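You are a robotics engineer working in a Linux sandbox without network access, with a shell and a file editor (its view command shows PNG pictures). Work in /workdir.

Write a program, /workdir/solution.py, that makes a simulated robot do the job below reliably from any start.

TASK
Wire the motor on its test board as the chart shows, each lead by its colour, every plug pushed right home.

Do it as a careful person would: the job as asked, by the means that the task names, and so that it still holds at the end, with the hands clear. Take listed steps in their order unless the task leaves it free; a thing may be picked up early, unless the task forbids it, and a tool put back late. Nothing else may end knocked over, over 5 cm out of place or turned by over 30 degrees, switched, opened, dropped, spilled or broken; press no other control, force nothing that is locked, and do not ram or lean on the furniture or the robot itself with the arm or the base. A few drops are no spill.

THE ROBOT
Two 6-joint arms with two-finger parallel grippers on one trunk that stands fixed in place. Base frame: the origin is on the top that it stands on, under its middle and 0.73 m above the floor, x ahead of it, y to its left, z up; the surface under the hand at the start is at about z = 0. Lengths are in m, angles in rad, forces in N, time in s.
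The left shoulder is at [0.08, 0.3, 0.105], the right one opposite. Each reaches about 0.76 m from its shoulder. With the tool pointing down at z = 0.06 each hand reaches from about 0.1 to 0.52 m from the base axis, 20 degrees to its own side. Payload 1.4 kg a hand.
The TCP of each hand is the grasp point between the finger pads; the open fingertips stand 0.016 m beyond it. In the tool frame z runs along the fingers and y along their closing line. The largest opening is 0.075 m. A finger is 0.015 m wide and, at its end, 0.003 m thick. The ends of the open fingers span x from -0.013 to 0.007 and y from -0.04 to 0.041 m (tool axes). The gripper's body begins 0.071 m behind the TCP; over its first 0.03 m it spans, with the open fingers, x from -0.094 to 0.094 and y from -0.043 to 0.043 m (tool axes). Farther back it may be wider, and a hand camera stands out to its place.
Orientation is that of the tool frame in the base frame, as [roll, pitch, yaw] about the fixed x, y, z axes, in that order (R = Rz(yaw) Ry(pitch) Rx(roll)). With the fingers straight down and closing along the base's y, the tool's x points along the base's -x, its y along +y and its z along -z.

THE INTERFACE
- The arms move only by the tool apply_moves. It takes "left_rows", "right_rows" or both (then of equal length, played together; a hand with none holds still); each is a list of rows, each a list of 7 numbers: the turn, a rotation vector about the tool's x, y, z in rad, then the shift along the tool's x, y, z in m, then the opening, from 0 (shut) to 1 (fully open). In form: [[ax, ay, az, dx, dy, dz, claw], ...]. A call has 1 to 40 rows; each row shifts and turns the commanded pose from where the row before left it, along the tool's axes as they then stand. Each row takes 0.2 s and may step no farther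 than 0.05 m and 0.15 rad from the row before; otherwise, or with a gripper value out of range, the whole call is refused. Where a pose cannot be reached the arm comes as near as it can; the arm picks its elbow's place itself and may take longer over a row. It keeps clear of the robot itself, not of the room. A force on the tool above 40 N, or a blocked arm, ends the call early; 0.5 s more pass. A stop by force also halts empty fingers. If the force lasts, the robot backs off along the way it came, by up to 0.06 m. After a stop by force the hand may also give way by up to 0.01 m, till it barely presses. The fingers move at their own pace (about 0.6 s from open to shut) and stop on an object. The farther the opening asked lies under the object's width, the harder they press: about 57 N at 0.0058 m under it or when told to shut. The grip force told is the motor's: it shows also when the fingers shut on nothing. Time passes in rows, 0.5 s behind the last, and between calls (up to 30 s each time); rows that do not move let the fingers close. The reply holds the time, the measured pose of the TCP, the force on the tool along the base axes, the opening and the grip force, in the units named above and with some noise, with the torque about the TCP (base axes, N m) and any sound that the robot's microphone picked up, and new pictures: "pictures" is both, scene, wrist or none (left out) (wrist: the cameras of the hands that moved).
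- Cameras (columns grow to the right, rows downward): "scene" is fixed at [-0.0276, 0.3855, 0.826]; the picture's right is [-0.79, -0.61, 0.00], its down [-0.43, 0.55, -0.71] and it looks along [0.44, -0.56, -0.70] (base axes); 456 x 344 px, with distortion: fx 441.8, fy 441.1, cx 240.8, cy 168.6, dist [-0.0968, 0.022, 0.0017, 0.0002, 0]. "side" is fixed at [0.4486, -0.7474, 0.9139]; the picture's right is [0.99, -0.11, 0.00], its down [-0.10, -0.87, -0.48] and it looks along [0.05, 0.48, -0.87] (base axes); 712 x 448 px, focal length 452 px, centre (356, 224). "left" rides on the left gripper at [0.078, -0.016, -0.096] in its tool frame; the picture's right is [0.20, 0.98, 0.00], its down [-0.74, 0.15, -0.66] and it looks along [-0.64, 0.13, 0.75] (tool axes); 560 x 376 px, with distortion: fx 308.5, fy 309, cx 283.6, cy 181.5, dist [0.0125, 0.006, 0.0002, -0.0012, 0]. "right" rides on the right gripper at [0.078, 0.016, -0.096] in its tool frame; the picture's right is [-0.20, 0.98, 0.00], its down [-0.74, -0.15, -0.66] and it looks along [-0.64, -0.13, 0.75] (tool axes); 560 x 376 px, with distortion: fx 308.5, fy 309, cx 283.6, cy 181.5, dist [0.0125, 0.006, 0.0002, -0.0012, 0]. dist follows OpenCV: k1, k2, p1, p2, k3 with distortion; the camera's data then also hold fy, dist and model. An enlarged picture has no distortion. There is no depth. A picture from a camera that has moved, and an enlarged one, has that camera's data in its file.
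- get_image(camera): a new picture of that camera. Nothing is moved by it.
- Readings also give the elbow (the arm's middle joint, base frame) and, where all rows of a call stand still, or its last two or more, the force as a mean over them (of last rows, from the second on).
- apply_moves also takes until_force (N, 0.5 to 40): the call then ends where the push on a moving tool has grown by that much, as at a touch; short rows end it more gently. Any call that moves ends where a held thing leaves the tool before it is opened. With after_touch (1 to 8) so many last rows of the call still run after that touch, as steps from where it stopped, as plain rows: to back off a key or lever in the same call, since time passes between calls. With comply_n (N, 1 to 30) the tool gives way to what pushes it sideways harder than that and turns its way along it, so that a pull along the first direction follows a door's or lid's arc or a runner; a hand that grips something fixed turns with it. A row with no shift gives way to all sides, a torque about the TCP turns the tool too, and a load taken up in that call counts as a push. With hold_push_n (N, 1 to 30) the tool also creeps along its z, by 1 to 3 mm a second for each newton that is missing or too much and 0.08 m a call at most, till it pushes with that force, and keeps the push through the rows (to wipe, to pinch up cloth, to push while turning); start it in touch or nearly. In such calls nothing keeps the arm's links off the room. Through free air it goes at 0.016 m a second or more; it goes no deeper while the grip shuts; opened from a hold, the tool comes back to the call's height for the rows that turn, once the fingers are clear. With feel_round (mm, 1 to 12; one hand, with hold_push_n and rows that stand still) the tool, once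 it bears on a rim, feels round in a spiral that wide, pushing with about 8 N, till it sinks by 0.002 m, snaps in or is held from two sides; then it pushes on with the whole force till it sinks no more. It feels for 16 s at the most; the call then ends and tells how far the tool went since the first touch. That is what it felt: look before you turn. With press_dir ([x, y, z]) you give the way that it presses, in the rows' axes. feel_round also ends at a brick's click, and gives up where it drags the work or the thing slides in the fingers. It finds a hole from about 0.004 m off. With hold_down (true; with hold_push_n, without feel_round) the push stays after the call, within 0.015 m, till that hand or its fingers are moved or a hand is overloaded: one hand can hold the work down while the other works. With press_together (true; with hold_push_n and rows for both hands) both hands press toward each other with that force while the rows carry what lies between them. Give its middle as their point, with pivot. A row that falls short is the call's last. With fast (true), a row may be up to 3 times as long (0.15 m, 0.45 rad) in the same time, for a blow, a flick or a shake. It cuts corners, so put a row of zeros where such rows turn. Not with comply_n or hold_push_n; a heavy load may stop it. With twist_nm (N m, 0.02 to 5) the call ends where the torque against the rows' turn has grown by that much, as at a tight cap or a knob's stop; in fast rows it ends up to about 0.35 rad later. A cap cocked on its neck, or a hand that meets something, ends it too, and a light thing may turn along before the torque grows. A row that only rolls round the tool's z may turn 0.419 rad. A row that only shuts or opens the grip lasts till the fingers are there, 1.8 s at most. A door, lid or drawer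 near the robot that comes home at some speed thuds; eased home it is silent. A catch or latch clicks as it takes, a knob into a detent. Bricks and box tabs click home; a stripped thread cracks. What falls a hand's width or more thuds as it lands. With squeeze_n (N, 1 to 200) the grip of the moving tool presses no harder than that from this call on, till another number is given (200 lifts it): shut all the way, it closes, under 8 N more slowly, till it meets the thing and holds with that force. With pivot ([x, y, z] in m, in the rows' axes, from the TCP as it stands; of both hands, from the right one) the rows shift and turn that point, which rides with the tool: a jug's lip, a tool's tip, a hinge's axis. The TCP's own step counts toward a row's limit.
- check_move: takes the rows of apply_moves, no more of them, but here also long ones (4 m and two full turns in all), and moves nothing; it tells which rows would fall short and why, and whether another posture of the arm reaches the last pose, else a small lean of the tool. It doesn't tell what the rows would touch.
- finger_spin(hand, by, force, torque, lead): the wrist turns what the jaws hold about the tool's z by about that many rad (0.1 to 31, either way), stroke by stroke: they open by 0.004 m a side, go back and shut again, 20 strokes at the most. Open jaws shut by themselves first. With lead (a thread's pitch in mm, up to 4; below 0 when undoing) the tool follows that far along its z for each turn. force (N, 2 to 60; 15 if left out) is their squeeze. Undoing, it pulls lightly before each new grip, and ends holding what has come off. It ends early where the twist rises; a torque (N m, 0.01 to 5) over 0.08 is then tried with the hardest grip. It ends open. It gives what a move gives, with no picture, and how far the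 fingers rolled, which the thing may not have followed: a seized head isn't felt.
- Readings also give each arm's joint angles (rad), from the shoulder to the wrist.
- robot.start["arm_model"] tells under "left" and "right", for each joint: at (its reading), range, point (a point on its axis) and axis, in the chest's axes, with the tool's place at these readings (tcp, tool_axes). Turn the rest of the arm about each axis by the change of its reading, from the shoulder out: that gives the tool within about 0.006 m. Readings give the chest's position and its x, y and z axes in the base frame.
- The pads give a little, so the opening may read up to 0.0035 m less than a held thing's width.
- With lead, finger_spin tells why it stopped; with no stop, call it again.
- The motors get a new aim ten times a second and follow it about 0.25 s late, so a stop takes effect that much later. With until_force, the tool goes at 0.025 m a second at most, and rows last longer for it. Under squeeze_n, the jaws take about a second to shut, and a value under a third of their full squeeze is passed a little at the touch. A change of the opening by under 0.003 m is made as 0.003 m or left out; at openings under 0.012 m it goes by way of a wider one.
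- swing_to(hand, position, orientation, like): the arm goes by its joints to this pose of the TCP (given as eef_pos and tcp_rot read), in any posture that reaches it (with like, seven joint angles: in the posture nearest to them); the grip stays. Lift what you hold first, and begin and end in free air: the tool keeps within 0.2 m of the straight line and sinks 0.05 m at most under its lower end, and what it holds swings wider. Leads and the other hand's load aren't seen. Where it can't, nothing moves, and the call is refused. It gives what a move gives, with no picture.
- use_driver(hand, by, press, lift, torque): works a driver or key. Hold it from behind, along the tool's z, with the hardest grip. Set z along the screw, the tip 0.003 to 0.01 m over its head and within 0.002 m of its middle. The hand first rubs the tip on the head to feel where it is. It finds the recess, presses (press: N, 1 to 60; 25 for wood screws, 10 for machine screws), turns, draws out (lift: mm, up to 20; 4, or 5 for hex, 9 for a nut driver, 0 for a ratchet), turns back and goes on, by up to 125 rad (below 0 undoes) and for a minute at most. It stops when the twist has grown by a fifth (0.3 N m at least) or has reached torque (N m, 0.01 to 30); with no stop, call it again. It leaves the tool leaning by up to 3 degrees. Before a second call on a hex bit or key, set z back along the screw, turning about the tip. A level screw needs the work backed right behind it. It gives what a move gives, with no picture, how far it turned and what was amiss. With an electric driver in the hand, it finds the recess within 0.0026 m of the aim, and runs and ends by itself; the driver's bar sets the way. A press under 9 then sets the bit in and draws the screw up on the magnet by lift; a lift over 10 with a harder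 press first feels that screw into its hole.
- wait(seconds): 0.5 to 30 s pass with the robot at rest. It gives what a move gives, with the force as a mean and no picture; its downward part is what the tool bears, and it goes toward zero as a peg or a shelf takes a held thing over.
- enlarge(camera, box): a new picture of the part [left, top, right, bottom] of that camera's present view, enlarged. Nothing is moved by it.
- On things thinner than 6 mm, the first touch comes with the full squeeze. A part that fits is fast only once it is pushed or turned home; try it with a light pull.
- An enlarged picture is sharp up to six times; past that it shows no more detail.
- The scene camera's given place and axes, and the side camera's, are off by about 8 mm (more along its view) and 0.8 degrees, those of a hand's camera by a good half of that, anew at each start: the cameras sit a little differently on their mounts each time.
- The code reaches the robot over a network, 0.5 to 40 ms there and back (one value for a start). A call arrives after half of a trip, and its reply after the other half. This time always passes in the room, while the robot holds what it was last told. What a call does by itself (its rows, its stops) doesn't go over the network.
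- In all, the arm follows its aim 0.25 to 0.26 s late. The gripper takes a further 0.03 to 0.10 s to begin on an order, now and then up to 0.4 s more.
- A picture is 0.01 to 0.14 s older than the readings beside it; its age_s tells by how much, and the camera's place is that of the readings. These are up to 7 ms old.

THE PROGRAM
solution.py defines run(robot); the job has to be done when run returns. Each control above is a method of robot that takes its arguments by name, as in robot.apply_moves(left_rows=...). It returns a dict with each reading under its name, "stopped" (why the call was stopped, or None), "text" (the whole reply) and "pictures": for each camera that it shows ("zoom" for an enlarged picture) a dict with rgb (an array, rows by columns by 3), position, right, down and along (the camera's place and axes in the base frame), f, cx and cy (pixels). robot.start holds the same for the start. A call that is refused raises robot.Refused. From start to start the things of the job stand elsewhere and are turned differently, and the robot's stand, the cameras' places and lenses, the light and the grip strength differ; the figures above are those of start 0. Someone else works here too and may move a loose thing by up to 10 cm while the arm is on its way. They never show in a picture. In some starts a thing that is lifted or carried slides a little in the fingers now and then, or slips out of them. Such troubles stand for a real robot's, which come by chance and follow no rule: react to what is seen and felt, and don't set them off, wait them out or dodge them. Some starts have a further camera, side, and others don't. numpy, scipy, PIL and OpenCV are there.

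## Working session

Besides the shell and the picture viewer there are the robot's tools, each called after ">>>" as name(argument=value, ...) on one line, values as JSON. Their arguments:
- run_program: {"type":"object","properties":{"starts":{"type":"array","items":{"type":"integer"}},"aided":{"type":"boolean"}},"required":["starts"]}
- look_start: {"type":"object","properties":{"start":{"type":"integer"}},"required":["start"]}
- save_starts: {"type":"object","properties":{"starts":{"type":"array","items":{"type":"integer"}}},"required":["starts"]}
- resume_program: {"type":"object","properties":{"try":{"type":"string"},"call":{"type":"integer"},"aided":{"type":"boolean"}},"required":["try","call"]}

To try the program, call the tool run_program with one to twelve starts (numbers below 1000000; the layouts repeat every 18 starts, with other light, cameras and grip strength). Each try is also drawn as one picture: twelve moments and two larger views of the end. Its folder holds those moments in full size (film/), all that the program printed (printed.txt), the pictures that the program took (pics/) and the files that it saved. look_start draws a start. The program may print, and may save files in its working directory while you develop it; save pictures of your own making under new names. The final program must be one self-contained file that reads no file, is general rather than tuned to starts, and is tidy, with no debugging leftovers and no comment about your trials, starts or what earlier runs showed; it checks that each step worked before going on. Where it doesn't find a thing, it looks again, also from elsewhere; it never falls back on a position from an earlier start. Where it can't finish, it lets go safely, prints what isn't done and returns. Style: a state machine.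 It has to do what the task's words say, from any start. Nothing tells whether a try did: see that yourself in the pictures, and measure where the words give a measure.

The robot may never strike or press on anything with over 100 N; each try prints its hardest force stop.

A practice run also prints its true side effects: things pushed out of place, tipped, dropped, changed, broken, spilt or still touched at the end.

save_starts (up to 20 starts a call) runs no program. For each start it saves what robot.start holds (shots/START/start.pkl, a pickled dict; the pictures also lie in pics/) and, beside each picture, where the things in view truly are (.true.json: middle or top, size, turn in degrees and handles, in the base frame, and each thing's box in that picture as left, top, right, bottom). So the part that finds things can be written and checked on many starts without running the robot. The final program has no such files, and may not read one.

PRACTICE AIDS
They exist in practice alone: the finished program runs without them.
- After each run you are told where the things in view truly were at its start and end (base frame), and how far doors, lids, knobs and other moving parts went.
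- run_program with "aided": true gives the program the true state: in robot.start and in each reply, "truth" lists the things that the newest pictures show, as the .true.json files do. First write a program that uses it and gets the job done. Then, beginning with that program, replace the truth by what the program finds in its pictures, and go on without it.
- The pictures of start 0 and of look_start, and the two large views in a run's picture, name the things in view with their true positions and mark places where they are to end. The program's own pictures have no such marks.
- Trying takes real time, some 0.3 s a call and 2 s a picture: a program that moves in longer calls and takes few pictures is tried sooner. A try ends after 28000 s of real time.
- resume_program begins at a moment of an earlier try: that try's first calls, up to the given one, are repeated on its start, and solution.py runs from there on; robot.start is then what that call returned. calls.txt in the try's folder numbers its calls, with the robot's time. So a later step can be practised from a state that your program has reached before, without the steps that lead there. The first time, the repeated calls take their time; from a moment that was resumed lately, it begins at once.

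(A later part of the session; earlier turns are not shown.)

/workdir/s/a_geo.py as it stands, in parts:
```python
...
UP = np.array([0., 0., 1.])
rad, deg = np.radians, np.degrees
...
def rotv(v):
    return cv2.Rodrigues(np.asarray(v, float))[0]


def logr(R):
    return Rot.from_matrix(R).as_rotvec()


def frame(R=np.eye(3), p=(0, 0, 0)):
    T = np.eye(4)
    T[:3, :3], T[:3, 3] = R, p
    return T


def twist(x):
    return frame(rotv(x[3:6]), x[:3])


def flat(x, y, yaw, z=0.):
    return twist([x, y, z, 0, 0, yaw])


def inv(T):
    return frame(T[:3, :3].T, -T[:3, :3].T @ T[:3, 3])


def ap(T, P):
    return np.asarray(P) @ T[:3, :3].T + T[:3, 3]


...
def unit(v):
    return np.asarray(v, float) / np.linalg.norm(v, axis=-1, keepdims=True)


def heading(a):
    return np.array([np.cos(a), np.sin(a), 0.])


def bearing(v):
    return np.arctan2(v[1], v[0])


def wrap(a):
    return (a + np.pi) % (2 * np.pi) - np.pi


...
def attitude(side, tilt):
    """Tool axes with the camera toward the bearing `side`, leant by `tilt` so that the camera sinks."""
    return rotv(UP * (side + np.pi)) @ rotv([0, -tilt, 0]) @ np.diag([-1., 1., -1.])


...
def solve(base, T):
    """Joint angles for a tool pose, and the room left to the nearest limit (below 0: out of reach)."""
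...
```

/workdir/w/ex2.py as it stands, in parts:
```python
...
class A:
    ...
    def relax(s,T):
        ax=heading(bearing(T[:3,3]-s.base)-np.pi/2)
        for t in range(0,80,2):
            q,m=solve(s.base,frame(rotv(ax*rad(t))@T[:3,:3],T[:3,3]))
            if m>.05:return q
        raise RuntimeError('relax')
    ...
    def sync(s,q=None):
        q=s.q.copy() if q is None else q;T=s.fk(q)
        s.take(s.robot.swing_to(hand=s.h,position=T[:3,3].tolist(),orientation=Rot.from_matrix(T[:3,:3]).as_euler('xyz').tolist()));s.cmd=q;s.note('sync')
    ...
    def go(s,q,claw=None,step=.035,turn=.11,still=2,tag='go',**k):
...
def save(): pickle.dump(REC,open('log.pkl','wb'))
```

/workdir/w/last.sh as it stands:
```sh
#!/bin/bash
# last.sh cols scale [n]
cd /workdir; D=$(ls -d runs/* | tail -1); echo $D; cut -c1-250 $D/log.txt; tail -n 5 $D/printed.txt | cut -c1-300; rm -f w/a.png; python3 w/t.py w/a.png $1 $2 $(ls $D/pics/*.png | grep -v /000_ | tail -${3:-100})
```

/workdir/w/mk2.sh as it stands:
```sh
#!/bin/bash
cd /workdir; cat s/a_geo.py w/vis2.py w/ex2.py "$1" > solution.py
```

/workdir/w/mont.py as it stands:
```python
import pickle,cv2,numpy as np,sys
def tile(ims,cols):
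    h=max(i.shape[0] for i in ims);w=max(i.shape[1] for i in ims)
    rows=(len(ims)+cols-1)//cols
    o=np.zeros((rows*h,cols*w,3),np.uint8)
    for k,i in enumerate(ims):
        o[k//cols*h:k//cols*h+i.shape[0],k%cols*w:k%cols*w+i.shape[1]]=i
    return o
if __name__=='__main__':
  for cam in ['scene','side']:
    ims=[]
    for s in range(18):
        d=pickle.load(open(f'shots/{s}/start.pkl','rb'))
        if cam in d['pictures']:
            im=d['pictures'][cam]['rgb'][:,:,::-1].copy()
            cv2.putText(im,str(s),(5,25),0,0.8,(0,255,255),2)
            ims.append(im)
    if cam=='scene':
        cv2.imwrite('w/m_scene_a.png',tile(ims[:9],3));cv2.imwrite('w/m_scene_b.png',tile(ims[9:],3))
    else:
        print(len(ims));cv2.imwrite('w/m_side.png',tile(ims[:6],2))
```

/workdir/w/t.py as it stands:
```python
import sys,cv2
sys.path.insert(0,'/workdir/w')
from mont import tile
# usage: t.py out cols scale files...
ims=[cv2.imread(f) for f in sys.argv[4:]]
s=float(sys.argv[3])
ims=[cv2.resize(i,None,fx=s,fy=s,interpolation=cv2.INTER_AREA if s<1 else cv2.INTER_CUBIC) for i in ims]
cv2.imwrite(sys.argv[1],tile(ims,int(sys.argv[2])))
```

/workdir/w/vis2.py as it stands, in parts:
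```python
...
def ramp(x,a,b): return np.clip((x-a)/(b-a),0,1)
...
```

View /workdir/w/a.png

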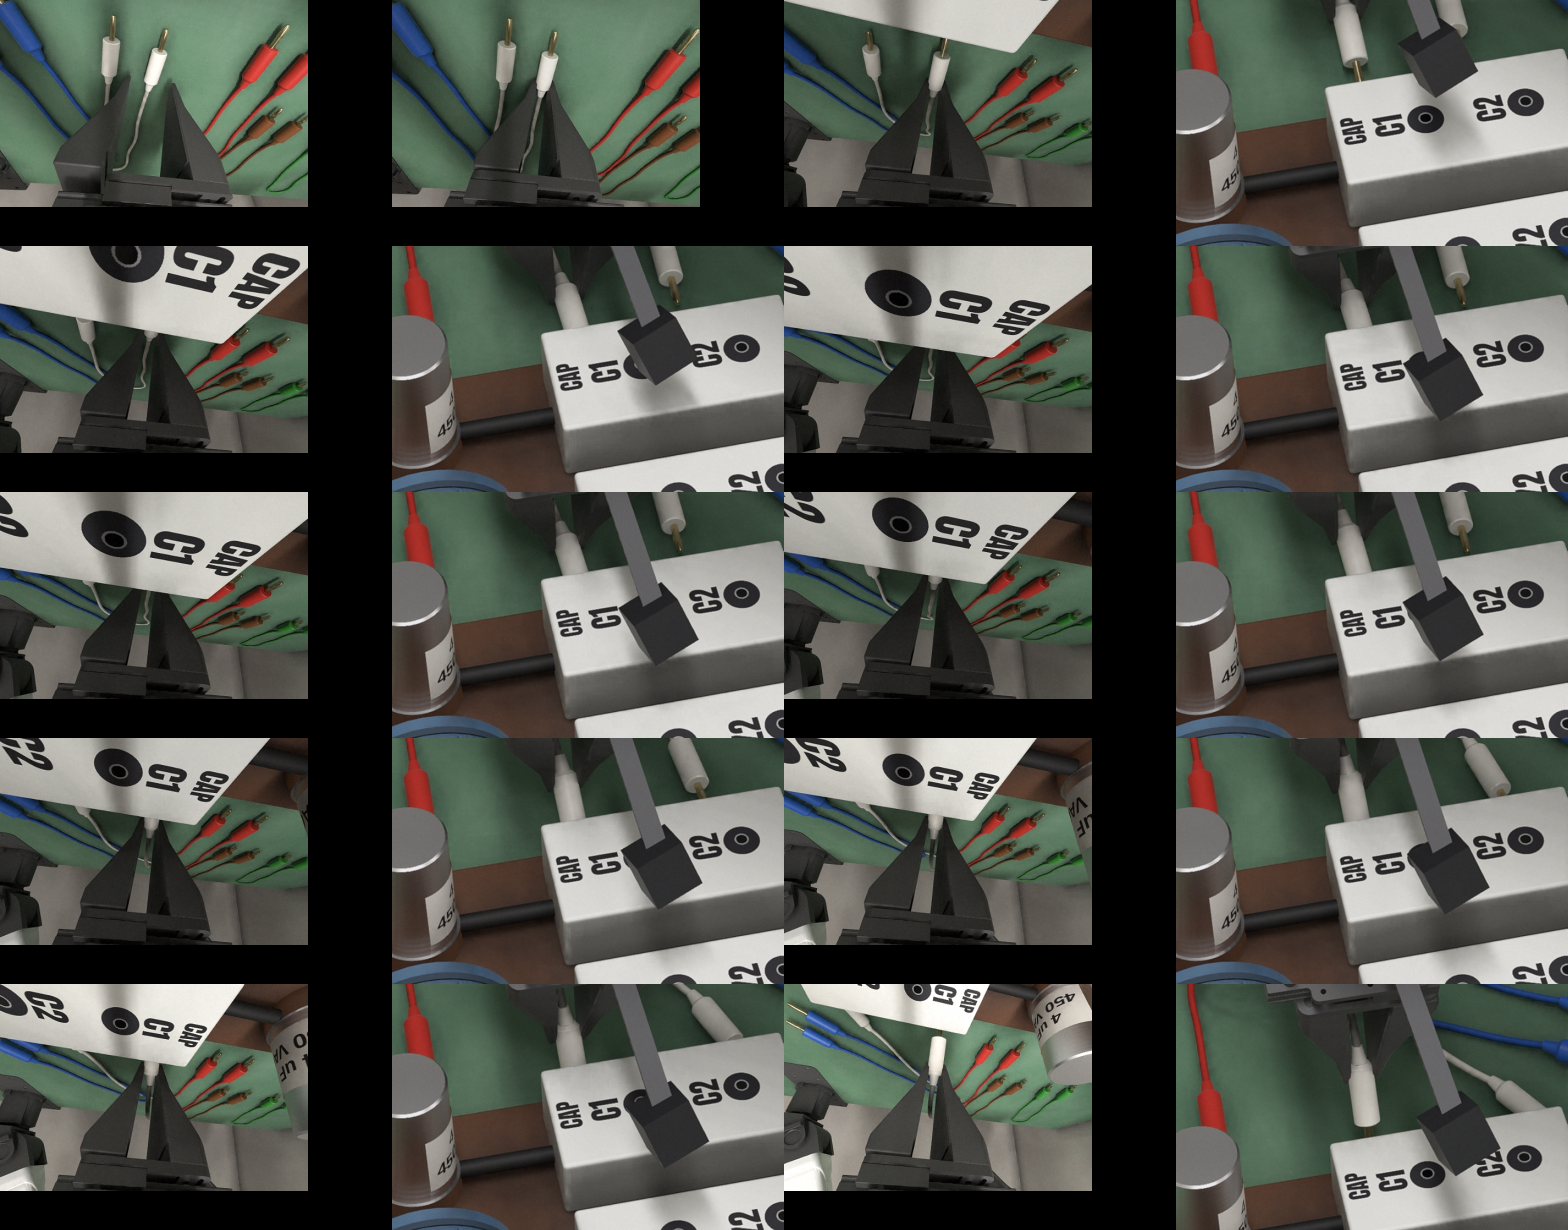

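```bash
cd /workdir; cat > w/e3.py <<'E'
def run(robot):
    arms={h:A(robot,h) for h in('left','right')}
    t=[t for t in robot.start['truth'] if t['name']=='motor test board'][0];B=flat(*t['centre'][:2],rad(t['yaw']));REC.append(dict(board=t))
    for h,a in arms.items():
        a.sync();q=a.q.copy();q[1:]=[-.55,.35,1.0,0,0];a.go(q);q[0]=0;a.go(q,pictures='both')
    w=min(arms.values(),key=lambda a:np.linalg.norm(a.base-B[:3,3]));rng=np.random.default_rng(0)
    for a in arms.values():
        n=0
        while n<(16 if a is w else 7):
            side=bearing(a.base-B[:3,3])+rng.uniform(-1.6,1.6);tilt=rng.uniform(0,.6)
            R=attitude(side,tilt);aim=ap(B,[rng.uniform(-.1,.12),rng.uniform(-.1,-.03),.05])
            look=R@unit([-.4,0,.92]);cam=aim-look*rng.uniform(.19,.45)
            T=frame(R,cam-R@[.078,0,-.096]);q,m=solve(a.base,T)
            if m<.1 or T[2,3]<.125 or ap(inv(B@np.eye(4)),ap(T,[[0,0,0],[-.094,0,-.07]]))[:,1].max()>.09 or np.hypot(*T[:2,3])<.2 or abs(q[0])>1.2:continue
            a.go(q,pictures='wrist',claw=1,tag='view');a.r['tag']=a.h;n+=1
        if a is w:
            a.go(a.relax(frame(attitude(bearing(a.base-B[:3,3]),0),ap(B,[0,-.13,.13]))))
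            for c in(1,.45,.16):
                a.go(a.cmd,claw=c,still=5,pictures='wrist');a.r['fing']=a.h
        q=a.q.copy();q[1:]=[-.55,.35,1.0,0,0];a.go(q);q[0]=0;a.go(q)
    save()
E
w/mk2.sh w/e3.py
```

```text
(no output)
```

>>> run_program(starts=[13,0,6,2], aided=true)

```text
start 13: the program ran to its end; ended at 96 s after 37 calls; force stops 0; side effects: none; picture: runs/017_start13/film.png
truly, at the start (base frame, m): brown lead middle [0.406, -0.268, 0.002]; brown plug middle [0.396, -0.154, 0.006], turned 2.0 degrees; brown plug middle [0.432, -0.157, 0.006], turned -2.0 degrees; blue lead middle [0.194, -0.201, 0.003]; blue plug middle [0.134, -0.103, 0.006], turned 23.0 degrees; blue plug middle [0.167, -0.09, 0.006], turned 21.0 degrees; green lead middle [0.532, -0.261, 0.002]; green plug middle [0.486, -0.156, 0.006], turned 21.0 degrees; green plug middle [0.52, -0.147, 0.006], turned 17.0 degrees; red lead middle [0.359, -0.196, 0.002]; red plug middle [0.343, -0.082, 0.006], turned 62.0 degrees; red plug middle [0.379, -0.083, 0.006], turned 173.0 degrees; white lead middle [0.239, -0.214, 0.003]; white plug middle [0.227, -0.1, 0.006], turned 1.0 degrees; white plug middle [0.262, -0.102, 0.006], turned -3.0 degrees; motor test board middle [0.292, 0.136, 0.048], turned -90.0 degrees
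truly, at the end (base frame, m): brown lead middle [0.406, -0.268, 0.002]; brown plug middle [0.396, -0.154, 0.006], turned 2.0 degrees; brown plug middle [0.432, -0.157, 0.006], turned -2.0 degrees; blue lead middle [0.194, -0.201, 0.003]; blue plug middle [0.134, -0.103, 0.006], turned 23.0 degrees; blue plug middle [0.167, -0.09, 0.006], turned 21.0 degrees; green lead middle [0.532, -0.261, 0.002]; green plug middle [0.486, -0.156, 0.006], turned 21.0 degrees; green plug middle [0.52, -0.147, 0.006], turned 17.0 degrees; red lead middle [0.359, -0.196, 0.002]; red plug middle [0.343, -0.082, 0.006], turned 62.0 degrees; red plug middle [0.379, -0.083, 0.006], turned 173.0 degrees; white lead middle [0.239, -0.214, 0.003]; white plug middle [0.227, -0.1, 0.006], turned 1.0 degrees; white plug middle [0.262, -0.102, 0.006], turned -3.0 degrees; motor test board middle [0.292, 0.136, 0.048], turned -90.0 degrees

start 0: the program ran to its end; ended at 87 s after 37 calls; force stops 0; side effects: none; picture: runs/017_start0/film.png
truly, at the start (base frame, m): brown lead middle [0.694, -0.322, 0.002]; brown plug middle [0.597, -0.26, 0.006], turned 55.0 degrees; brown plug middle [0.621, -0.233, 0.006], turned 50.0 degrees; blue lead middle [0.467, -0.482, 0.002]; blue plug middle [0.357, -0.451, 0.006], turned 67.0 degrees; blue plug middle [0.372, -0.418, 0.006], turned 67.0 degrees; green lead middle [0.72, -0.214, 0.002]; green plug middle [0.657, -0.118, 0.006], turned 30.0 degrees; green plug middle [0.69, -0.103, 0.006], turned 26.0 degrees; red lead middle [0.623, -0.364, 0.002]; red plug middle [0.53, -0.297, 0.006], turned 117.0 degrees; red plug middle [0.555, -0.272, 0.006], turned -141.0 degrees; white lead middle [0.555, -0.437, 0.002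]; white plug middle [0.476, -0.354, 0.006], turned 41.0 degrees; white plug middle [0.505, -0.334, 0.006], turned 37.0 degrees; motor test board middle [0.353, -0.159, 0.048], turned -47.0 degrees
truly, at the end (base frame, m): brown lead middle [0.694, -0.322, 0.002]; brown plug middle [0.597, -0.26, 0.006], turned 55.0 degrees; brown plug middle [0.621, -0.233, 0.006], turned 50.0 degrees; blue lead middle [0.467, -0.482, 0.002]; blue plug middle [0.357, -0.451, 0.006], turned 67.0 degrees; blue plug middle [0.372, -0.418, 0.006], turned 67.0 degrees; green lead middle [0.837, -0.249, 0.002]; green plug middle [0.747, -0.188, 0.006], turned -34.0 degrees; green plug middle [0.749, -0.172, 0.006], turned 51.0 degrees; red lead middle [0.623, -0.364, 0.002]; red plug middle [0.53, -0.297, 0.006], turned 117.0 degrees; red plug middle [0.555, -0.272, 0.006], turned -141.0 degrees; white lead middle [0.555, -0.437, 0.002]; white plug middle [0.476, -0.354, 0.006], turned 41.0 degrees; white plug middle [0.505, -0.334, 0.006], turned 37.0 degrees; motor test board middle [0.353, -0.159, 0.048], turned -47.0 degrees

start 6: the program crashed; ended at 0 s after 0 calls; force stops 0; side effects: none; picture: runs/017_start6/film.png
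truly, at the start (base frame, m): brown lead middle [0.401, -0.594, 0.004]; brown plug middle [0.386, -0.48, 0.006], turned 178.0 degrees; brown plug middle [0.423, -0.48, 0.006], turned 179.0 degrees; blue lead middle [0.083, -0.504, 0.002]; blue plug middle [0.143, -0.406, 0.006], turned -20.0 degrees; green lead middle [0.552, -0.508, 0.002]; green plug middle [0.538, -0.394, 0.006], turned 4.0 degrees; green plug middle [0.574, -0.396, 0.006], turned 0.0 degrees; red lead middle [0.425, -0.519, 0.002]; red plug middle [0.396, -0.41, 0.006], turned 171.0 degrees; red plug middle [0.431, -0.403, 0.006], turned 167.0 degrees; white lead middle [0.274, -0.554, 0.002]; white plug middle [0.235, -0.446, 0.006], turned 17.0 degrees; white plug middle [0.27, -0.44, 0.006], turned 13.0 degrees; wiring chart middle [0.563, -0.101, 0.133], turned -88.0 degrees
truly, at the end (base frame, m): brown lead middle [0.401, -0.594, 0.004]; brown plug middle [0.386, -0.48, 0.006], turned 178.0 degrees; brown plug middle [0.423, -0.48, 0.006], turned 179.0 degrees; blue lead middle [0.083, -0.504, 0.002]; blue plug middle [0.143, -0.406, 0.006], turned -20.0 degrees; green lead middle [0.552, -0.508, 0.002]; green plug middle [0.538, -0.394, 0.006], turned 4.0 degrees; green plug middle [0.574, -0.396, 0.006], turned 0.0 degrees; red lead middle [0.425, -0.519, 0.002]; red plug middle [0.396, -0.41, 0.006], turned 171.0 degrees; red plug middle [0.431, -0.403, 0.006], turned 167.0 degrees; white lead middle [0.274, -0.554, 0.002]; white plug middle [0.235, -0.446, 0.006], turned 17.0 degrees; white plug middle [0.27, -0.44, 0.006], turned 13.0 degrees; wiring chart middle [0.563, -0.101, 0.133], turned -88.0 degrees
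Traceback (most recent call last):
  File "solution.py", line 290, in run
    t=[t for t in robot.start['truth'] if t['name']=='motor test board'][0];B=flat(*t['centre'][:2],rad(t['yaw']));REC.append(dict(board=t))
      ~~~~~~~~~~~~~~~~~~~~~~~~~~~~~~~~~~~~~~~~~~~~~~~~~~~~~~~~~~~~~~~~~~^^^
IndexError: list index out of range

start 2: the program crashed; ended at 0 s after 0 calls; force stops 0; side effects: none; picture: runs/017_start2/film.png
truly, at the start (base frame, m): brown lead middle [0.399, -0.294, 0.002]; brown plug middle [0.405, -0.181, 0.006], turned -6.0 degrees; brown plug middle [0.418, -0.183, 0.006], turned 173.0 degrees; blue lead middle [0.151, -0.247, 0.002]; blue plug middle [0.144, -0.132, 0.006], turned -3.0 degrees; blue plug middle [0.18, -0.135, 0.006], turned -3.0 degrees; green lead middle [0.482, -0.227, 0.002]; green plug middle [0.485, -0.115, 0.006], turned 164.0 degrees; green plug middle [0.52, -0.116, 0.006], turned 165.0 degrees; red lead middle [0.381, -0.189, 0.004]; red plug middle [0.371, -0.085, 0.006], turned 11.0 degrees; red plug middle [0.406, -0.076, 0.006], turned -162.0 degrees; white lead middle [0.34, -0.169, 0.002]; white plug middle [0.279, -0.072, 0.006], turned 29.0 degrees; white plug middle [0.312, -0.058, 0.006], turned 26.0 degrees; wiring chart middle [0.539, 0.192, 0.133], turned -90.0 degrees
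truly, at the end (base frame, m): brown lead middle [0.399, -0.294, 0.002]; brown plug middle [0.405, -0.181, 0.006], turned -6.0 degrees; brown plug middle [0.418, -0.183, 0.006], turned 173.0 degrees; blue lead middle [0.151, -0.247, 0.002]; blue plug middle [0.144, -0.132, 0.006], turned -3.0 degrees; blue plug middle [0.18, -0.135, 0.006], turned -3.0 degrees; green lead middle [0.482, -0.227, 0.002]; green plug middle [0.485, -0.115, 0.006], turned 164.0 degrees; green plug middle [0.52, -0.116, 0.006], turned 165.0 degrees; red lead middle [0.381, -0.189, 0.004]; red plug middle [0.371, -0.085, 0.006], turned 11.0 degrees; red plug middle [0.406, -0.076, 0.006], turned -162.0 degrees; white lead middle [0.34, -0.169, 0.002]; white plug middle [0.279, -0.072, 0.006], turned 29.0 degrees; white plug middle [0.312, -0.058, 0.006], turned 26.0 degrees; wiring chart middle [0.539, 0.192, 0.133], turned -90.0 degrees
Traceback (most recent call last):
  File "solution.py", line 290, in run
    t=[t for t in robot.start['truth'] if t['name']=='motor test board'][0];B=flat(*t['centre'][:2],rad(t['yaw']));REC.append(dict(board=t))
      ~~~~~~~~~~~~~~~~~~~~~~~~~~~~~~~~~~~~~~~~~~~~~~~~~~~~~~~~~~~~~~~~~~^^^
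IndexError: list index out of range
```

```bash
cd /workdir; w/last.sh 6 .5 32 | grep -v "^view" | head -20
```

```text
runs/017_start6
  File "solution.py", line 290, in run
    t=[t for t in robot.start['truth'] if t['name']=='motor test board'][0];B=flat(*t['centre'][:2],rad(t['yaw']));REC.append(dict(board=t))
      ~~~~~~~~~~~~~~~~~~~~~~~~~~~~~~~~~~~~~~~~~~~~~~~~~~~~~~~~~~~~~~~~~~^^^
IndexError: list index out of rangeTraceback (most recent call last):
  File "/workdir/w/t.py", line 8, in <module>
    cv2.imwrite(sys.argv[1],tile(ims,int(sys.argv[2])))
                            ~~~~^^^^^^^^^^^^^^^^^^^^^^
  File "/workdir/w/mont.py", line 3, in tile
    h=max(i.shape[0] for i in ims);w=max(i.shape[1] for i in ims)
ValueError: max() iterable argument is empty
```

View /workdir/w/a.png

```text
The path /workdir/w/a.png does not exist. Please provide a valid path.
```

```bash
cd /workdir; rm -f w/a.png; python3 w/t.py w/a.png 6 .5 $(ls runs/017_start0/pics/*.png | grep -v /000_); grep -v "^view\|^go\|^sync" runs/017_start{0,13}/log.txt; grep -c reach runs/017_start{0,13}/log.txt
```

```text
runs/017_start0/log.txt:0
runs/017_start13/log.txt:1
```

View /workdir/w/a.png

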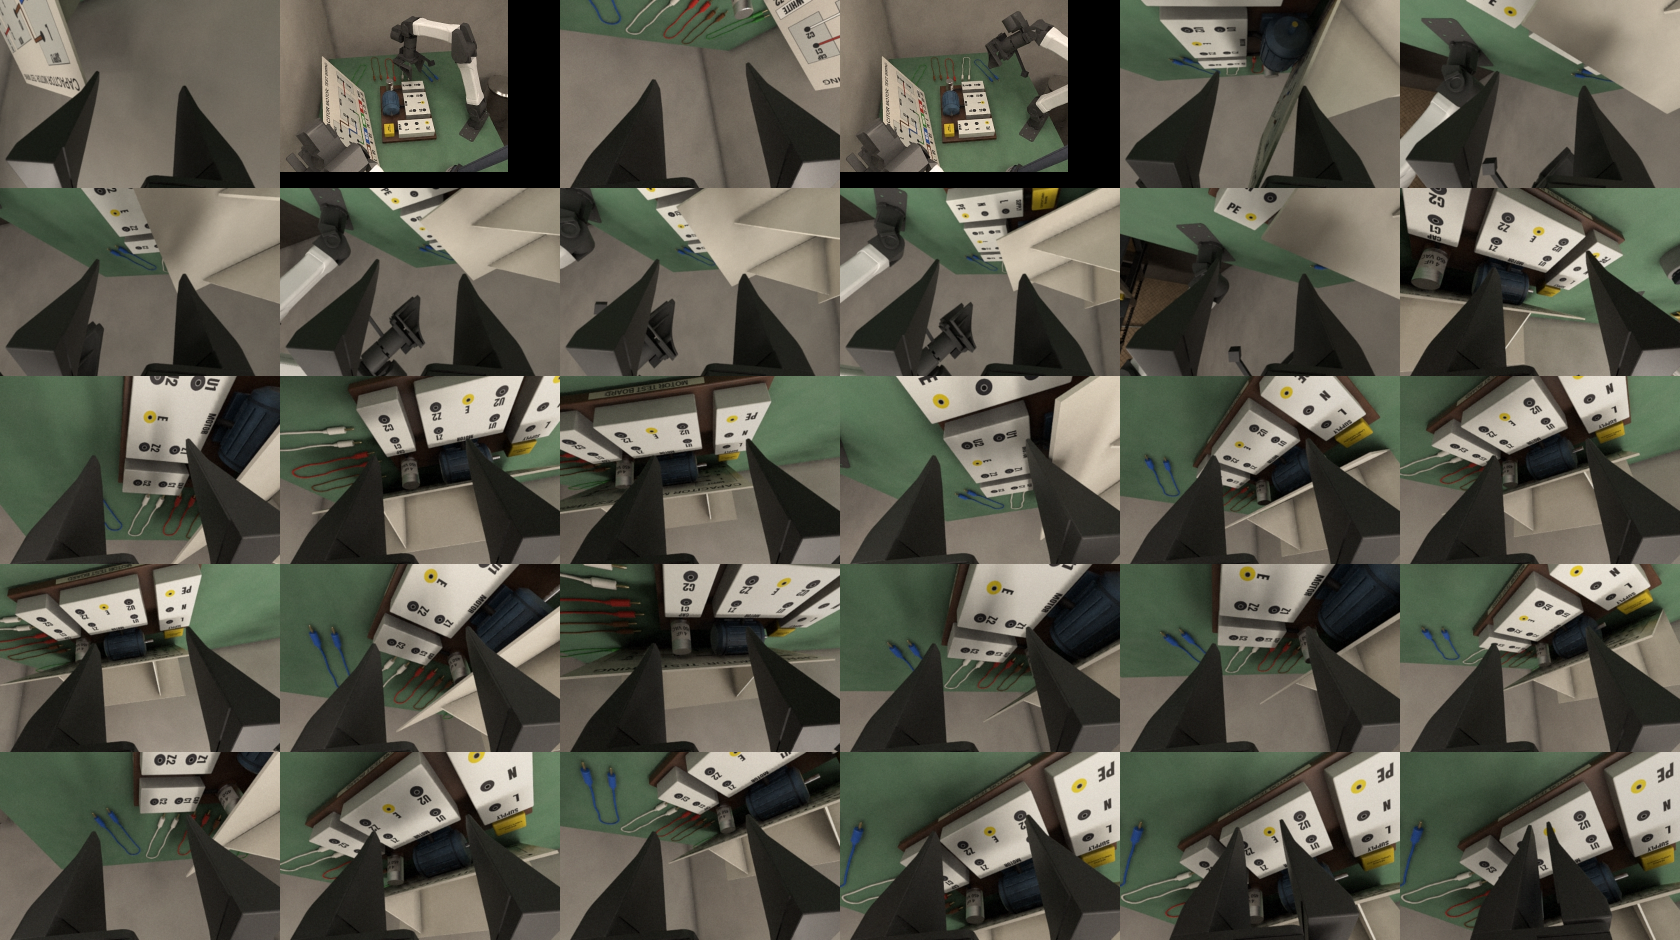

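```bash
cd /workdir; rm -f w/a.png; python3 w/t.py w/a.png 3 .8 $(ls runs/017_start0/film/* | sed -n '1p;3p;12p'); grep reach runs/017_start13/log.txt | cut -c1-400; python3 - <<E
import json,glob
for s in (0,3,5,7,6,13,2):
  for f in glob.glob(f'shots/{s}/pics/*.true.json'):
    T=[t for t in json.load(open(f))['things'] if 'chart' in t['name']]
    if T:print(s,{k:v for k,v in T[0].items() if k!='box'});break
E
```

```text
view 20.2 [0.2057 0.247  0.1309] dq [-46  39 -33  18  34 -49] F [0.1, -0.3, 0.6] 0.075 0.1  ["left hand out of reach, approached as far as the arm can: row 6 (row 6: the arm would meet the robot's body; short by 0.007 m and 0.017 rad)"]
7 {'name': 'wiring chart', 'centre': [0.501, 0.07, 0.133], 'size': [0.42, 0.193, 0.265], 'yaw': -49.0, 'tilt': 0, 'foot_top_z': [0.0, 0.265]}
6 {'name': 'wiring chart', 'centre': [0.563, -0.101, 0.133], 'size': [0.42, 0.193, 0.265], 'yaw': -88.0, 'tilt': 0, 'foot_top_z': [0.0, 0.265]}
2 {'name': 'wiring chart', 'centre': [0.539, 0.192, 0.133], 'size': [0.42, 0.193, 0.265], 'yaw': -90.0, 'tilt': 0, 'foot_top_z': [0.0, 0.265]}
```

View /workdir/w/a.png

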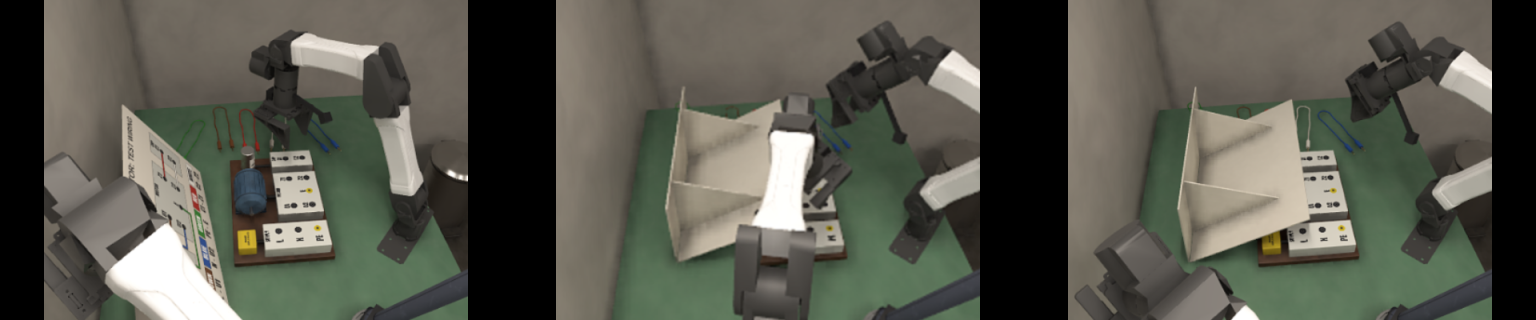

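```bash
cd /workdir; cat > s/b_view.py <<'E'


# ---------------------------------------------------------------- pictures
class View:
    """One picture with its lens data and the camera's pose T (x right, y down, z along the view)."""

    def __init__(self, picture):
        self.rgb = np.asarray(picture['rgb']).astype(np.float32)
        self.size = np.array(self.rgb.shape[1::-1])
        self.f = np.array([picture['f'], picture.get('fy', picture['f'])])
        self.centre = np.array([picture['cx'], picture['cy']])
        self.dist = np.array(picture.get('dist', np.zeros(5)), float)
        axes = np.c_[picture['right'], picture['down'], picture['along']]
        self.T = frame(Rot.from_matrix(axes).as_matrix(), picture['position'])

    def project(self, P):
        """Pixels of points that are given in the camera's axes; far outside for those not ahead of it."""
        n = P[..., :2] / np.maximum(P[..., 2:], 1e-3)
        x, y = np.moveaxis(np.clip(n, -1.5, 1.5), -1, 0)
        r, (k1, k2, p1, p2, k3) = x * x + y * y, self.dist
        g = 1 + r * (k1 + r * (k2 + r * k3))
        bent = np.stack([x * g + 2 * p1 * x * y + p2 * (r + 2 * x * x), y * g + p1 * (r + 2 * y * y) + 2 * p2 * x * y], -1)
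        return np.where(P[..., 2:] > .01, self.centre + self.f * bent, -1e3)

    def pixels(self, P):
        return self.project(ap(inv(self.T), P))

    def holds(self, uv, margin=0):
        return ((uv >= margin) & (uv <= self.size - 1 - margin)).all(-1)

    def sample(self, uv, image=None):
        """Colours at a two-dimensional array of pixels; NaN outside the picture."""
        uv = uv.astype(np.float32)
        return cv2.remap(self.rgb if image is None else image, uv[..., 0], uv[..., 1], cv2.INTER_LINEAR,
                         borderMode=cv2.BORDER_CONSTANT, borderValue=(np.nan,) * 4)


def grid(x0, x1, y0, y1, step, z):
    X, Y = np.meshgrid(np.arange(x0, x1, step), np.arange(y0, y1, step))
    return np.stack([X, Y, np.full_like(X, z)], -1)


# hue and its width in degrees, and the range over which the colour's strength comes to count
TINTS = dict(red=(-3, 14, .35, .6), brown=(-38, 16, .12, .24), blue=(128, 16, .3, .5), green=(-138, 16, .36, .54),
             gold=(-70, 22, .08, .18), yellow=(-85, 18, .6, 1.), wood=(-25, 22, .2, .35))


def likeness(rgb, colour):
    """How much each pixel looks like a colour, from 0 to 1."""
    rgb = np.nan_to_num(rgb)
    c, bright = np.log(rgb + 4), rgb.max(-1)
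    a, b = c[..., 0] - c[..., 1] - .02, c[..., 2] - c[..., 1] + .06
    strength = np.hypot(a, b)
    if colour == 'white':
        return ramp(strength, .2, .1) * ramp(bright, 55, 85)
    hue, width, faint, full = TINTS[colour]
    like = ramp(np.abs(wrap(np.arctan2(b, a) - rad(hue))), rad(1.7 * width), rad(width)) * ramp(strength, faint, full)
    if colour == 'brown':
        like *= ramp(strength, 1.1, .9)
    if colour == 'gold':
        like *= ramp(bright, 45, 90)
    return like.astype(np.float32)
E
cat > s/c_board.py <<'E'


# --------------------------------------------------------------- the board
# Its own axes: x from the supply block to the capacitor's block, y from the sockets to the motor.
TOP, DISC = .05, .008
SOCKETS = dict(L=(-.110, .010), N=(-.110, -.035), PE=(-.110, -.080), U1=(-.038, -.035), U2=(-.038, -.080),
               E=(.007, -.080), Z1=(.052, -.035), Z2=(.052, -.080), C1=(.126, -.035), C2=(.126, -.080))
BLOCKS = [(-.156, -.087, -.105, .045), (-.060, .075, -.105, .005), (.098, .155, -.105, .005)]
PLATE, MAINS = (-.165, .165, -.115, .115), (-.146, -.097, .062, .102)
HOLES = np.array([(x, y, TOP) for x, y in SOCKETS.values()])


def inside(P, box, margin=0.):
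    return (P[..., 0] > box[0] - margin) & (P[..., 0] < box[1] + margin) & (P[..., 1] > box[2] - margin) & (P[..., 1] < box[3] + margin)


def search_board(view, step=.004):
    """The board's rough pose from its white blocks, yellow box and dark plate, and how well they match."""
    G = grid(-.15, .95, -.8, .8, step, TOP)
    top = view.sample(view.pixels(G), cv2.GaussianBlur(view.rgb, (0, 0), .7))
    bright = np.nan_to_num(top).min(-1)
    maps = [(likeness(top, 'white') * ramp(bright, 70, 130)).astype(np.float32), likeness(top, 'yellow'), likeness(top, 'wood')]
    T = grid(-.22, .2201, -.22, .2201, step, 0)
    best = (0, None)
    for yaw in rad(np.arange(0, 360, 4)):
        P = T @ rotv(UP * yaw)
        blocks = sum(inside(P, b) for b in BLOCKS) > 0
        rim = ~blocks & (sum(inside(P, b, .03) for b in BLOCKS) > 0)
        box, plate = inside(P, MAINS), inside(P, PLATE) & ~blocks
        masks = blocks / blocks.sum() - rim / rim.sum(), .4 * box / box.sum(), .6 * plate / plate.sum() - .6 * blocks / blocks.sum()
        score = sum(cv2.filter2D(m, -1, k.astype(np.float32), borderType=cv2.BORDER_CONSTANT) for m, k in zip(maps, masks))
        i = np.unravel_index(score.argmax(), score.shape)
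        if score[i] > best[0]:
            best = (score[i], flat(*G[i][:2], yaw))
    return best


def find_discs(view, CB, step=.0015):
    """Socket discs (dark in blue on a white block) near the board as expected, in the board's plane."""
    G = grid(-.24, .24, -.2, .12, step, TOP)
    top = view.sample(view.project(ap(CB, G)))
    blue = np.nan_to_num(top[..., 2])
    K = grid(-.012, .0121, -.012, .0121, step, 0)
    r, angle = np.hypot(K[..., 0], K[..., 1]), np.arctan2(K[..., 1], K[..., 0])

    def mean(mask):
        return cv2.filter2D(blue, -1, (mask / mask.sum()).astype(np.float32))

    sectors = [np.cos(angle - k * np.pi / 3) > .86 for k in range(6)]
    within = np.max([mean((r > .003) & (r < .0062) & s) for s in sectors], 0)
    around = np.sort([mean((r > .0095) & (r < .012) & s) for s in sectors], 0)[1]
    score = cv2.GaussianBlur((around - within) / (around + within + 20), (0, 0), 1.)
    peaks = (score == ndi.maximum_filter(score, 11)) & (score > .14)
    order = np.argsort(-score[peaks])[:16]
    return G[peaks][order], cv2.blur(likeness(top, 'yellow'), (7, 7))[peaks][order] > .3


def match_discs(view, CB, slack):
    """Correct the board's pose before the camera by the discs seen; `slack` is how far off it may be."""
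    found, yellow = find_discs(view, CB)
    seen, holes = found[:, :2] @ [1, 1j], HOLES[:, :2] @ [1, 1j]
    alike = np.array([name in ('PE', 'E') for name in SOCKETS])[:, None] == yellow
    pairs, best = np.argwhere(alike), (2.2, None)
    for n, (a, i) in enumerate(pairs):
        for b, j in pairs[n + 1:]:
            if a == b or i == j or abs(seen[i] - holes[a]) > 1.5 * slack:
                continue
            turn = (seen[j] - seen[i]) / (holes[b] - holes[a])
            if abs(turn - 1) > 4 * slack:
                continue
            miss = np.where(alike, np.abs((seen[i] + turn * (holes - holes[a]))[:, None] - seen), 1)
            score = np.clip(1 - (miss.min(1) / .012) ** 2, 0, 1).sum() - .5 * (abs(seen[i] - holes[a]) / slack) ** 2
            if score > best[0]:
                best = (score, miss)
    if best[1] is None:
        return None
    used = best[1].min(1) < .012
    rays = unit(ap(CB, found[best[1].argmin(1)[used]]))

    def misses(x):
        P = ap(twist(x) @ CB, HOLES[used])
        return np.r_[np.cross(rays, P).ravel() / .001, x / (slack * np.array([.4, .4, .4, 1.6, 1.6, 1.6]))]

    return twist(least_squares(misses, np.zeros(6), loss='soft_l1', x_scale=.01).x) @ CB


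def board_edges():
    """Points on the rims of discs and blocks, their normals toward the white side, and their socket or -1."""
    rows = []
    for k, hole in enumerate(HOLES):
        rows += [(hole + DISC * heading(a), heading(a), k) for a in np.arange(20) * np.pi / 10]
    for x0, x1, y0, y1 in BLOCKS:
        corners = np.array([(x0, y0, TOP), (x1, y0, TOP), (x1, y1, TOP), (x0, y1, TOP)])
        for p, q in zip(corners, np.roll(corners, -1, 0)):
            count = int(np.linalg.norm(q - p) / .008)
            rows += [(p + (q - p) * (i + .5) / count, np.cross(UP, unit(q - p)), -1) for i in range(count)]
    return [np.array(column) for column in zip(*rows)]


EDGE, EDGE_NORMAL, EDGE_SOCKET = board_edges()


def steepest(profiles, places, width):
    """Where each profile rises most steeply, and its values on both sides of that place."""
    step, count = places[1] - places[0], len(places)
    w = max(1, int(round(width / step)))
    slope = ndi.gaussian_filter1d(profiles, .6 * w, axis=1, order=1)
    i, n = slope[:, w + 1:-w - 1].argmax(1) + w + 1, np.arange(len(profiles))
    a, b, c = slope[n, i - 1], slope[n, i], slope[n, i + 1]
    where = places[i] + step * np.clip(.5 * (a - c) / np.minimum(a - 2 * b + c, -1e-6), -1, 1)
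    return where, profiles[n, np.maximum(i - 2 * w, 0)], profiles[n, np.minimum(i + 2 * w, count - 1)]


def trace_edges(view, CB, reach):
    """How far each rim point lies off along its normal in the picture, and whether it is seen."""
    places = np.linspace(-reach - .0012, reach + .0012, 41)
    blue = view.sample(view.project(ap(CB, EDGE[:, None] + EDGE_NORMAL[:, None] * places[:, None])))[..., 2]
    seen = np.isfinite(blue).all(1)
    off, dark, light = steepest(np.nan_to_num(blue), places, .0008)
    contrast = (light - dark) / (light + dark + 10)
    seen &= contrast > np.where(EDGE_SOCKET >= 0, .2, .08)
    if seen.any():
        seen &= light > .5 * np.percentile(light[seen], 70)
    return off, seen


def fit_edges(view, CB, spread, reaches=(.004, .003, .002, .0015)):
    """Refine the board's pose before the camera; returns it with the rim points that agree and their rays."""
    prior, firm = CB, np.diag(1 / (spread * np.array([1, 1, 1, 4, 4, 4])) ** 2)
    for reach in reaches:
        off, seen = trace_edges(view, CB, reach)
        rays = ap(CB, EDGE + EDGE_NORMAL * off[:, None])[seen]
        for _ in range(5):
            P = ap(CB, EDGE[seen])
            planes = unit(np.cross(rays, np.cross(UP, EDGE_NORMAL[seen]) @ CB[:3, :3].T))
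            miss, J = (P * planes).sum(1), np.c_[planes, np.cross(P, planes)]
            noise = np.maximum(.6 * P[:, 2] / view.f[0], .0002)
            weight = np.where(EDGE_SOCKET[seen] >= 0, 1, .3) / noise ** 2 / (1 + (miss / (noise * reach / .001)) ** 2) ** 2
            moved = CB @ inv(prior)
            pull = firm @ np.r_[moved[:3, 3], logr(moved[:3, :3])]
            CB = twist(-np.linalg.solve(J.T @ (J * weight[:, None]) + firm, J.T @ (weight * miss) + pull)) @ CB
    good = np.abs(miss) < 1.5 * noise
    return CB, np.flatnonzero(seen)[good], planes[good]
E
cat > w/lib.py <<'E'
import glob,pickle,json,sys,os,time
sys.path.insert(0,'/workdir/w')
for f in sorted(glob.glob('/workdir/s/*.py')):exec(compile(open(f).read(),f,'exec'))
from mont import tile
np.set_printoptions(precision=4,suppress=True,linewidth=170)
def truth(s,name):
    out=[]
    for f in glob.glob(f'/workdir/shots/{s}/pics/*.true.json'):
        for t in json.load(open(f))['things']:
            if t['name']==name and all(t['centre']!=o['centre'] for o in out):out.append(t)
    return out
def bgr(v): return np.ascontiguousarray(np.clip(np.nan_to_num(v.rgb if hasattr(v,'rgb') else v),0,255)[...,::-1].astype('u1'))
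def dots(im,uv,c,r=1):
    for u in np.reshape(uv,(-1,2)):
        if np.abs(u).max()<3000:cv2.circle(im,tuple((u*16).astype(int)),r*16,c,-1,cv2.LINE_AA,4)
def show(ims,cols,s=1,name='/workdir/w/a.png'):
    cv2.imwrite(name,tile([cv2.resize(i,None,fx=s,fy=s,interpolation=cv2.INTER_AREA if s<1 else cv2.INTER_CUBIC) for i in ims],cols))
E
cat > w/t1.py <<'E'
exec(open('w/lib.py').read())
for s in range(18):
    d=pickle.load(open(f'shots/{s}/start.pkl','rb'));t=truth(s,'motor test board');o=f'{s} '
    for cam in('scene','side'):
        t0=time.time();sc,B=search_board(View(d['pictures'][cam]))
        o+=f' {cam} {sc:.2f} '+(f"{np.round((B[:2,3]-t[0]['centre'][:2])*1000)} {deg(wrap(bearing(B[:3,0])-rad(t[0]['yaw']))):.0f}" if t else f'{B[:2,3]} {deg(bearing(B[:3,0])):.0f}')
    print(o,round(time.time()-t0,2))
E
python3 w/t1.py
```

```text
0  scene 1.30 [ 5. 11.] -1 side 0.53 [-71. -77.] -177 1.18
1  scene 1.08 [4. 0.] -1 side 1.17 [-4. -8.] -1 1.19
2  scene 1.02 [0.286 0.168] -84 side 1.02 [0.27 0.18] -80 1.28
3  scene 0.92 [ -7. -10.] -0 side 0.83 [-11.  -6.] -0 1.21
4  scene 1.14 [0.294 0.176] -92 side 0.89 [0.286 0.164] -92 1.16
5  scene 1.18 [ 7. 23.] 2 side 0.88 [11.  3.] 2 1.19
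6  scene 1.18 [ 0.282 -0.172] -88 side 1.11 [ 0.282 -0.172] -92 1.21
7  scene 1.21 [ 0.346 -0.152] -48 side 1.10 [ 0.338 -0.156] -48 1.2
8  scene 1.17 [12. -6.] 1 side 0.78 [8. 6.] 1 1.19
9  scene 1.16 [4. 5.] 1 side 1.24 [4. 1.] 1 1.15
10  scene 1.05 [-11.  -3.] -1 side 1.12 [-7.  9.] -1 1.14
11  scene 1.12 [0.262 0.176] -84 side 1.21 [0.274 0.18 ] -84 1.19
12  scene 1.19 [21. 19.] 0 side 0.55 [-3. -9.] 0 1.21
13  scene 1.15 [-10.   4.] -2 side 0.77 [6. 8.] -2 1.21
14  scene 1.08 [0.266 0.168] -96 side 1.03 [0.266 0.18 ] -92 1.19
15  scene 1.28 [-4. 12.] 0 side 1.26 [0. 8.] 0 1.14
16  scene 1.16 [-5.  1.] 0 side 0.93 [-13. -11.] 0 1.14
17  scene 1.07 [0.246 0.164] -84 side 0.62 [0.262 0.164] -84 1.13
```

```bash
cd /workdir; cat > w/t2.py <<'E'
exec(open('w/lib.py').read())
R=pickle.load(open(sys.argv[1]+'/log.pkl','rb'));t=[r['board'] for r in R if 'board' in r][0];B=flat(*t['centre'][:2],rad(t['yaw'])) if isinstance(t,dict) else t
ims=[];obs=[]
for r in R:
    if 'tag' not in r:continue
    h=r['tag'];v=View(r['pictures'][h]);CB0=inv(v.T)@B;t0=time.time()
    CB=match_discs(v,CB0,.05);im=bgr(v);dots(im,v.project(ap(CB0,find_discs(v,CB0)[0])),(255,0,255),3)
    if CB is not None:
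        CB,idx,pl=fit_edges(v,CB,.01);dots(im,v.project(ap(CB,EDGE)),(0,0,255));dots(im,v.project(ap(CB,EDGE[idx])),(0,255,0))
        W=B@inv(CB);print(h,len(idx),(EDGE_SOCKET[idx]>=0).sum(),np.round((W[:3,3]-v.T[:3,3])*1000,1),np.round(deg(logr(W[:3,:3]@v.T[:3,:3].T)),1),round(time.time()-t0,2))
        obs.append((h,r,CB,idx,pl))
    else:print(h,None)
    ims.append(im)
show(ims,5,.65);pickle.dump((B,obs),open(sys.argv[1]+'/obs.pkl','wb'))
E
python3 w/t2.py runs/017_start13
```

```text
left 187 116 [-10.    4.6   1. ] [-1.5 -0.6  0.9] 0.14
left 126 77 [-7.3  2.6  0.7] [-0.6 -1.4  1. ] 0.13
left 121 80 [-2.5  2.9  2. ] [-0.4 -1.   1.4] 0.13
left 146 84 [-9.5  1.7 -0.9] [-0.8 -1.   1. ] 0.13
left 282 200 [-10.6   6.7   2.3] [-0.6 -0.9  1.3] 0.13
left 123 72 [-7.7  2.2 -0.9] [-0.7 -1.2  1.1] 0.13
left 226 140 [-8.5  4.7  2. ] [-0.8 -0.9  1. ] 0.13
left 192 133 [-12.9   0.6   2.6] [-1.  -0.7  0.8] 0.14
left 305 200 [-1.7  7.3  2.9] [-0.7 -1.2  1.1] 0.14
left 281 190 [-10.   -1.6   2.7] [-0.6 -0.7  1.2] 0.13
left 281 194 [-9.2 -3.   0.8] [-0.3 -0.9  1.4] 0.14
left 138 80 [-6.6  3.  -0.2] [-0.6 -1.1  1.1] 0.13
left 275 171 [-11.   -6.1   1.9] [-0.6 -0.7  1.4] 0.14
left 169 118 [-4.4  2.4  2.4] [-0.6 -1.   1.2] 0.13
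left 291 199 [-14.3   1.3   2.1] [-1.6 -0.8  1. ] 0.13
left 248 178 [0.8 6.3 3.4] [-0.5 -1.2  1.2] 0.14
right 252 167 [ 9.3  8.9 -0.4] [-1.6 -2.2  4.6] 0.14
right 269 145 [12.7  2.8  0.2] [-2.4 -2.8  4.4] 0.14
right 183 116 [11.7  4.2 -3.2] [-1.8 -3.1  4.1] 0.13
right 176 116 [11.4  4.7 -3.1] [-1.8 -3.3  4. ] 0.14
right 265 170 [11.4  5.1 -0.9] [-2.3 -2.4  5. ] 0.14
right 267 143 [12.2  1.3 -0.3] [-2.8 -3.1  4.4] 0.14
right 249 145 [11.2  5.7 -0.8] [-2.  -2.4  4.4] 0.14
```

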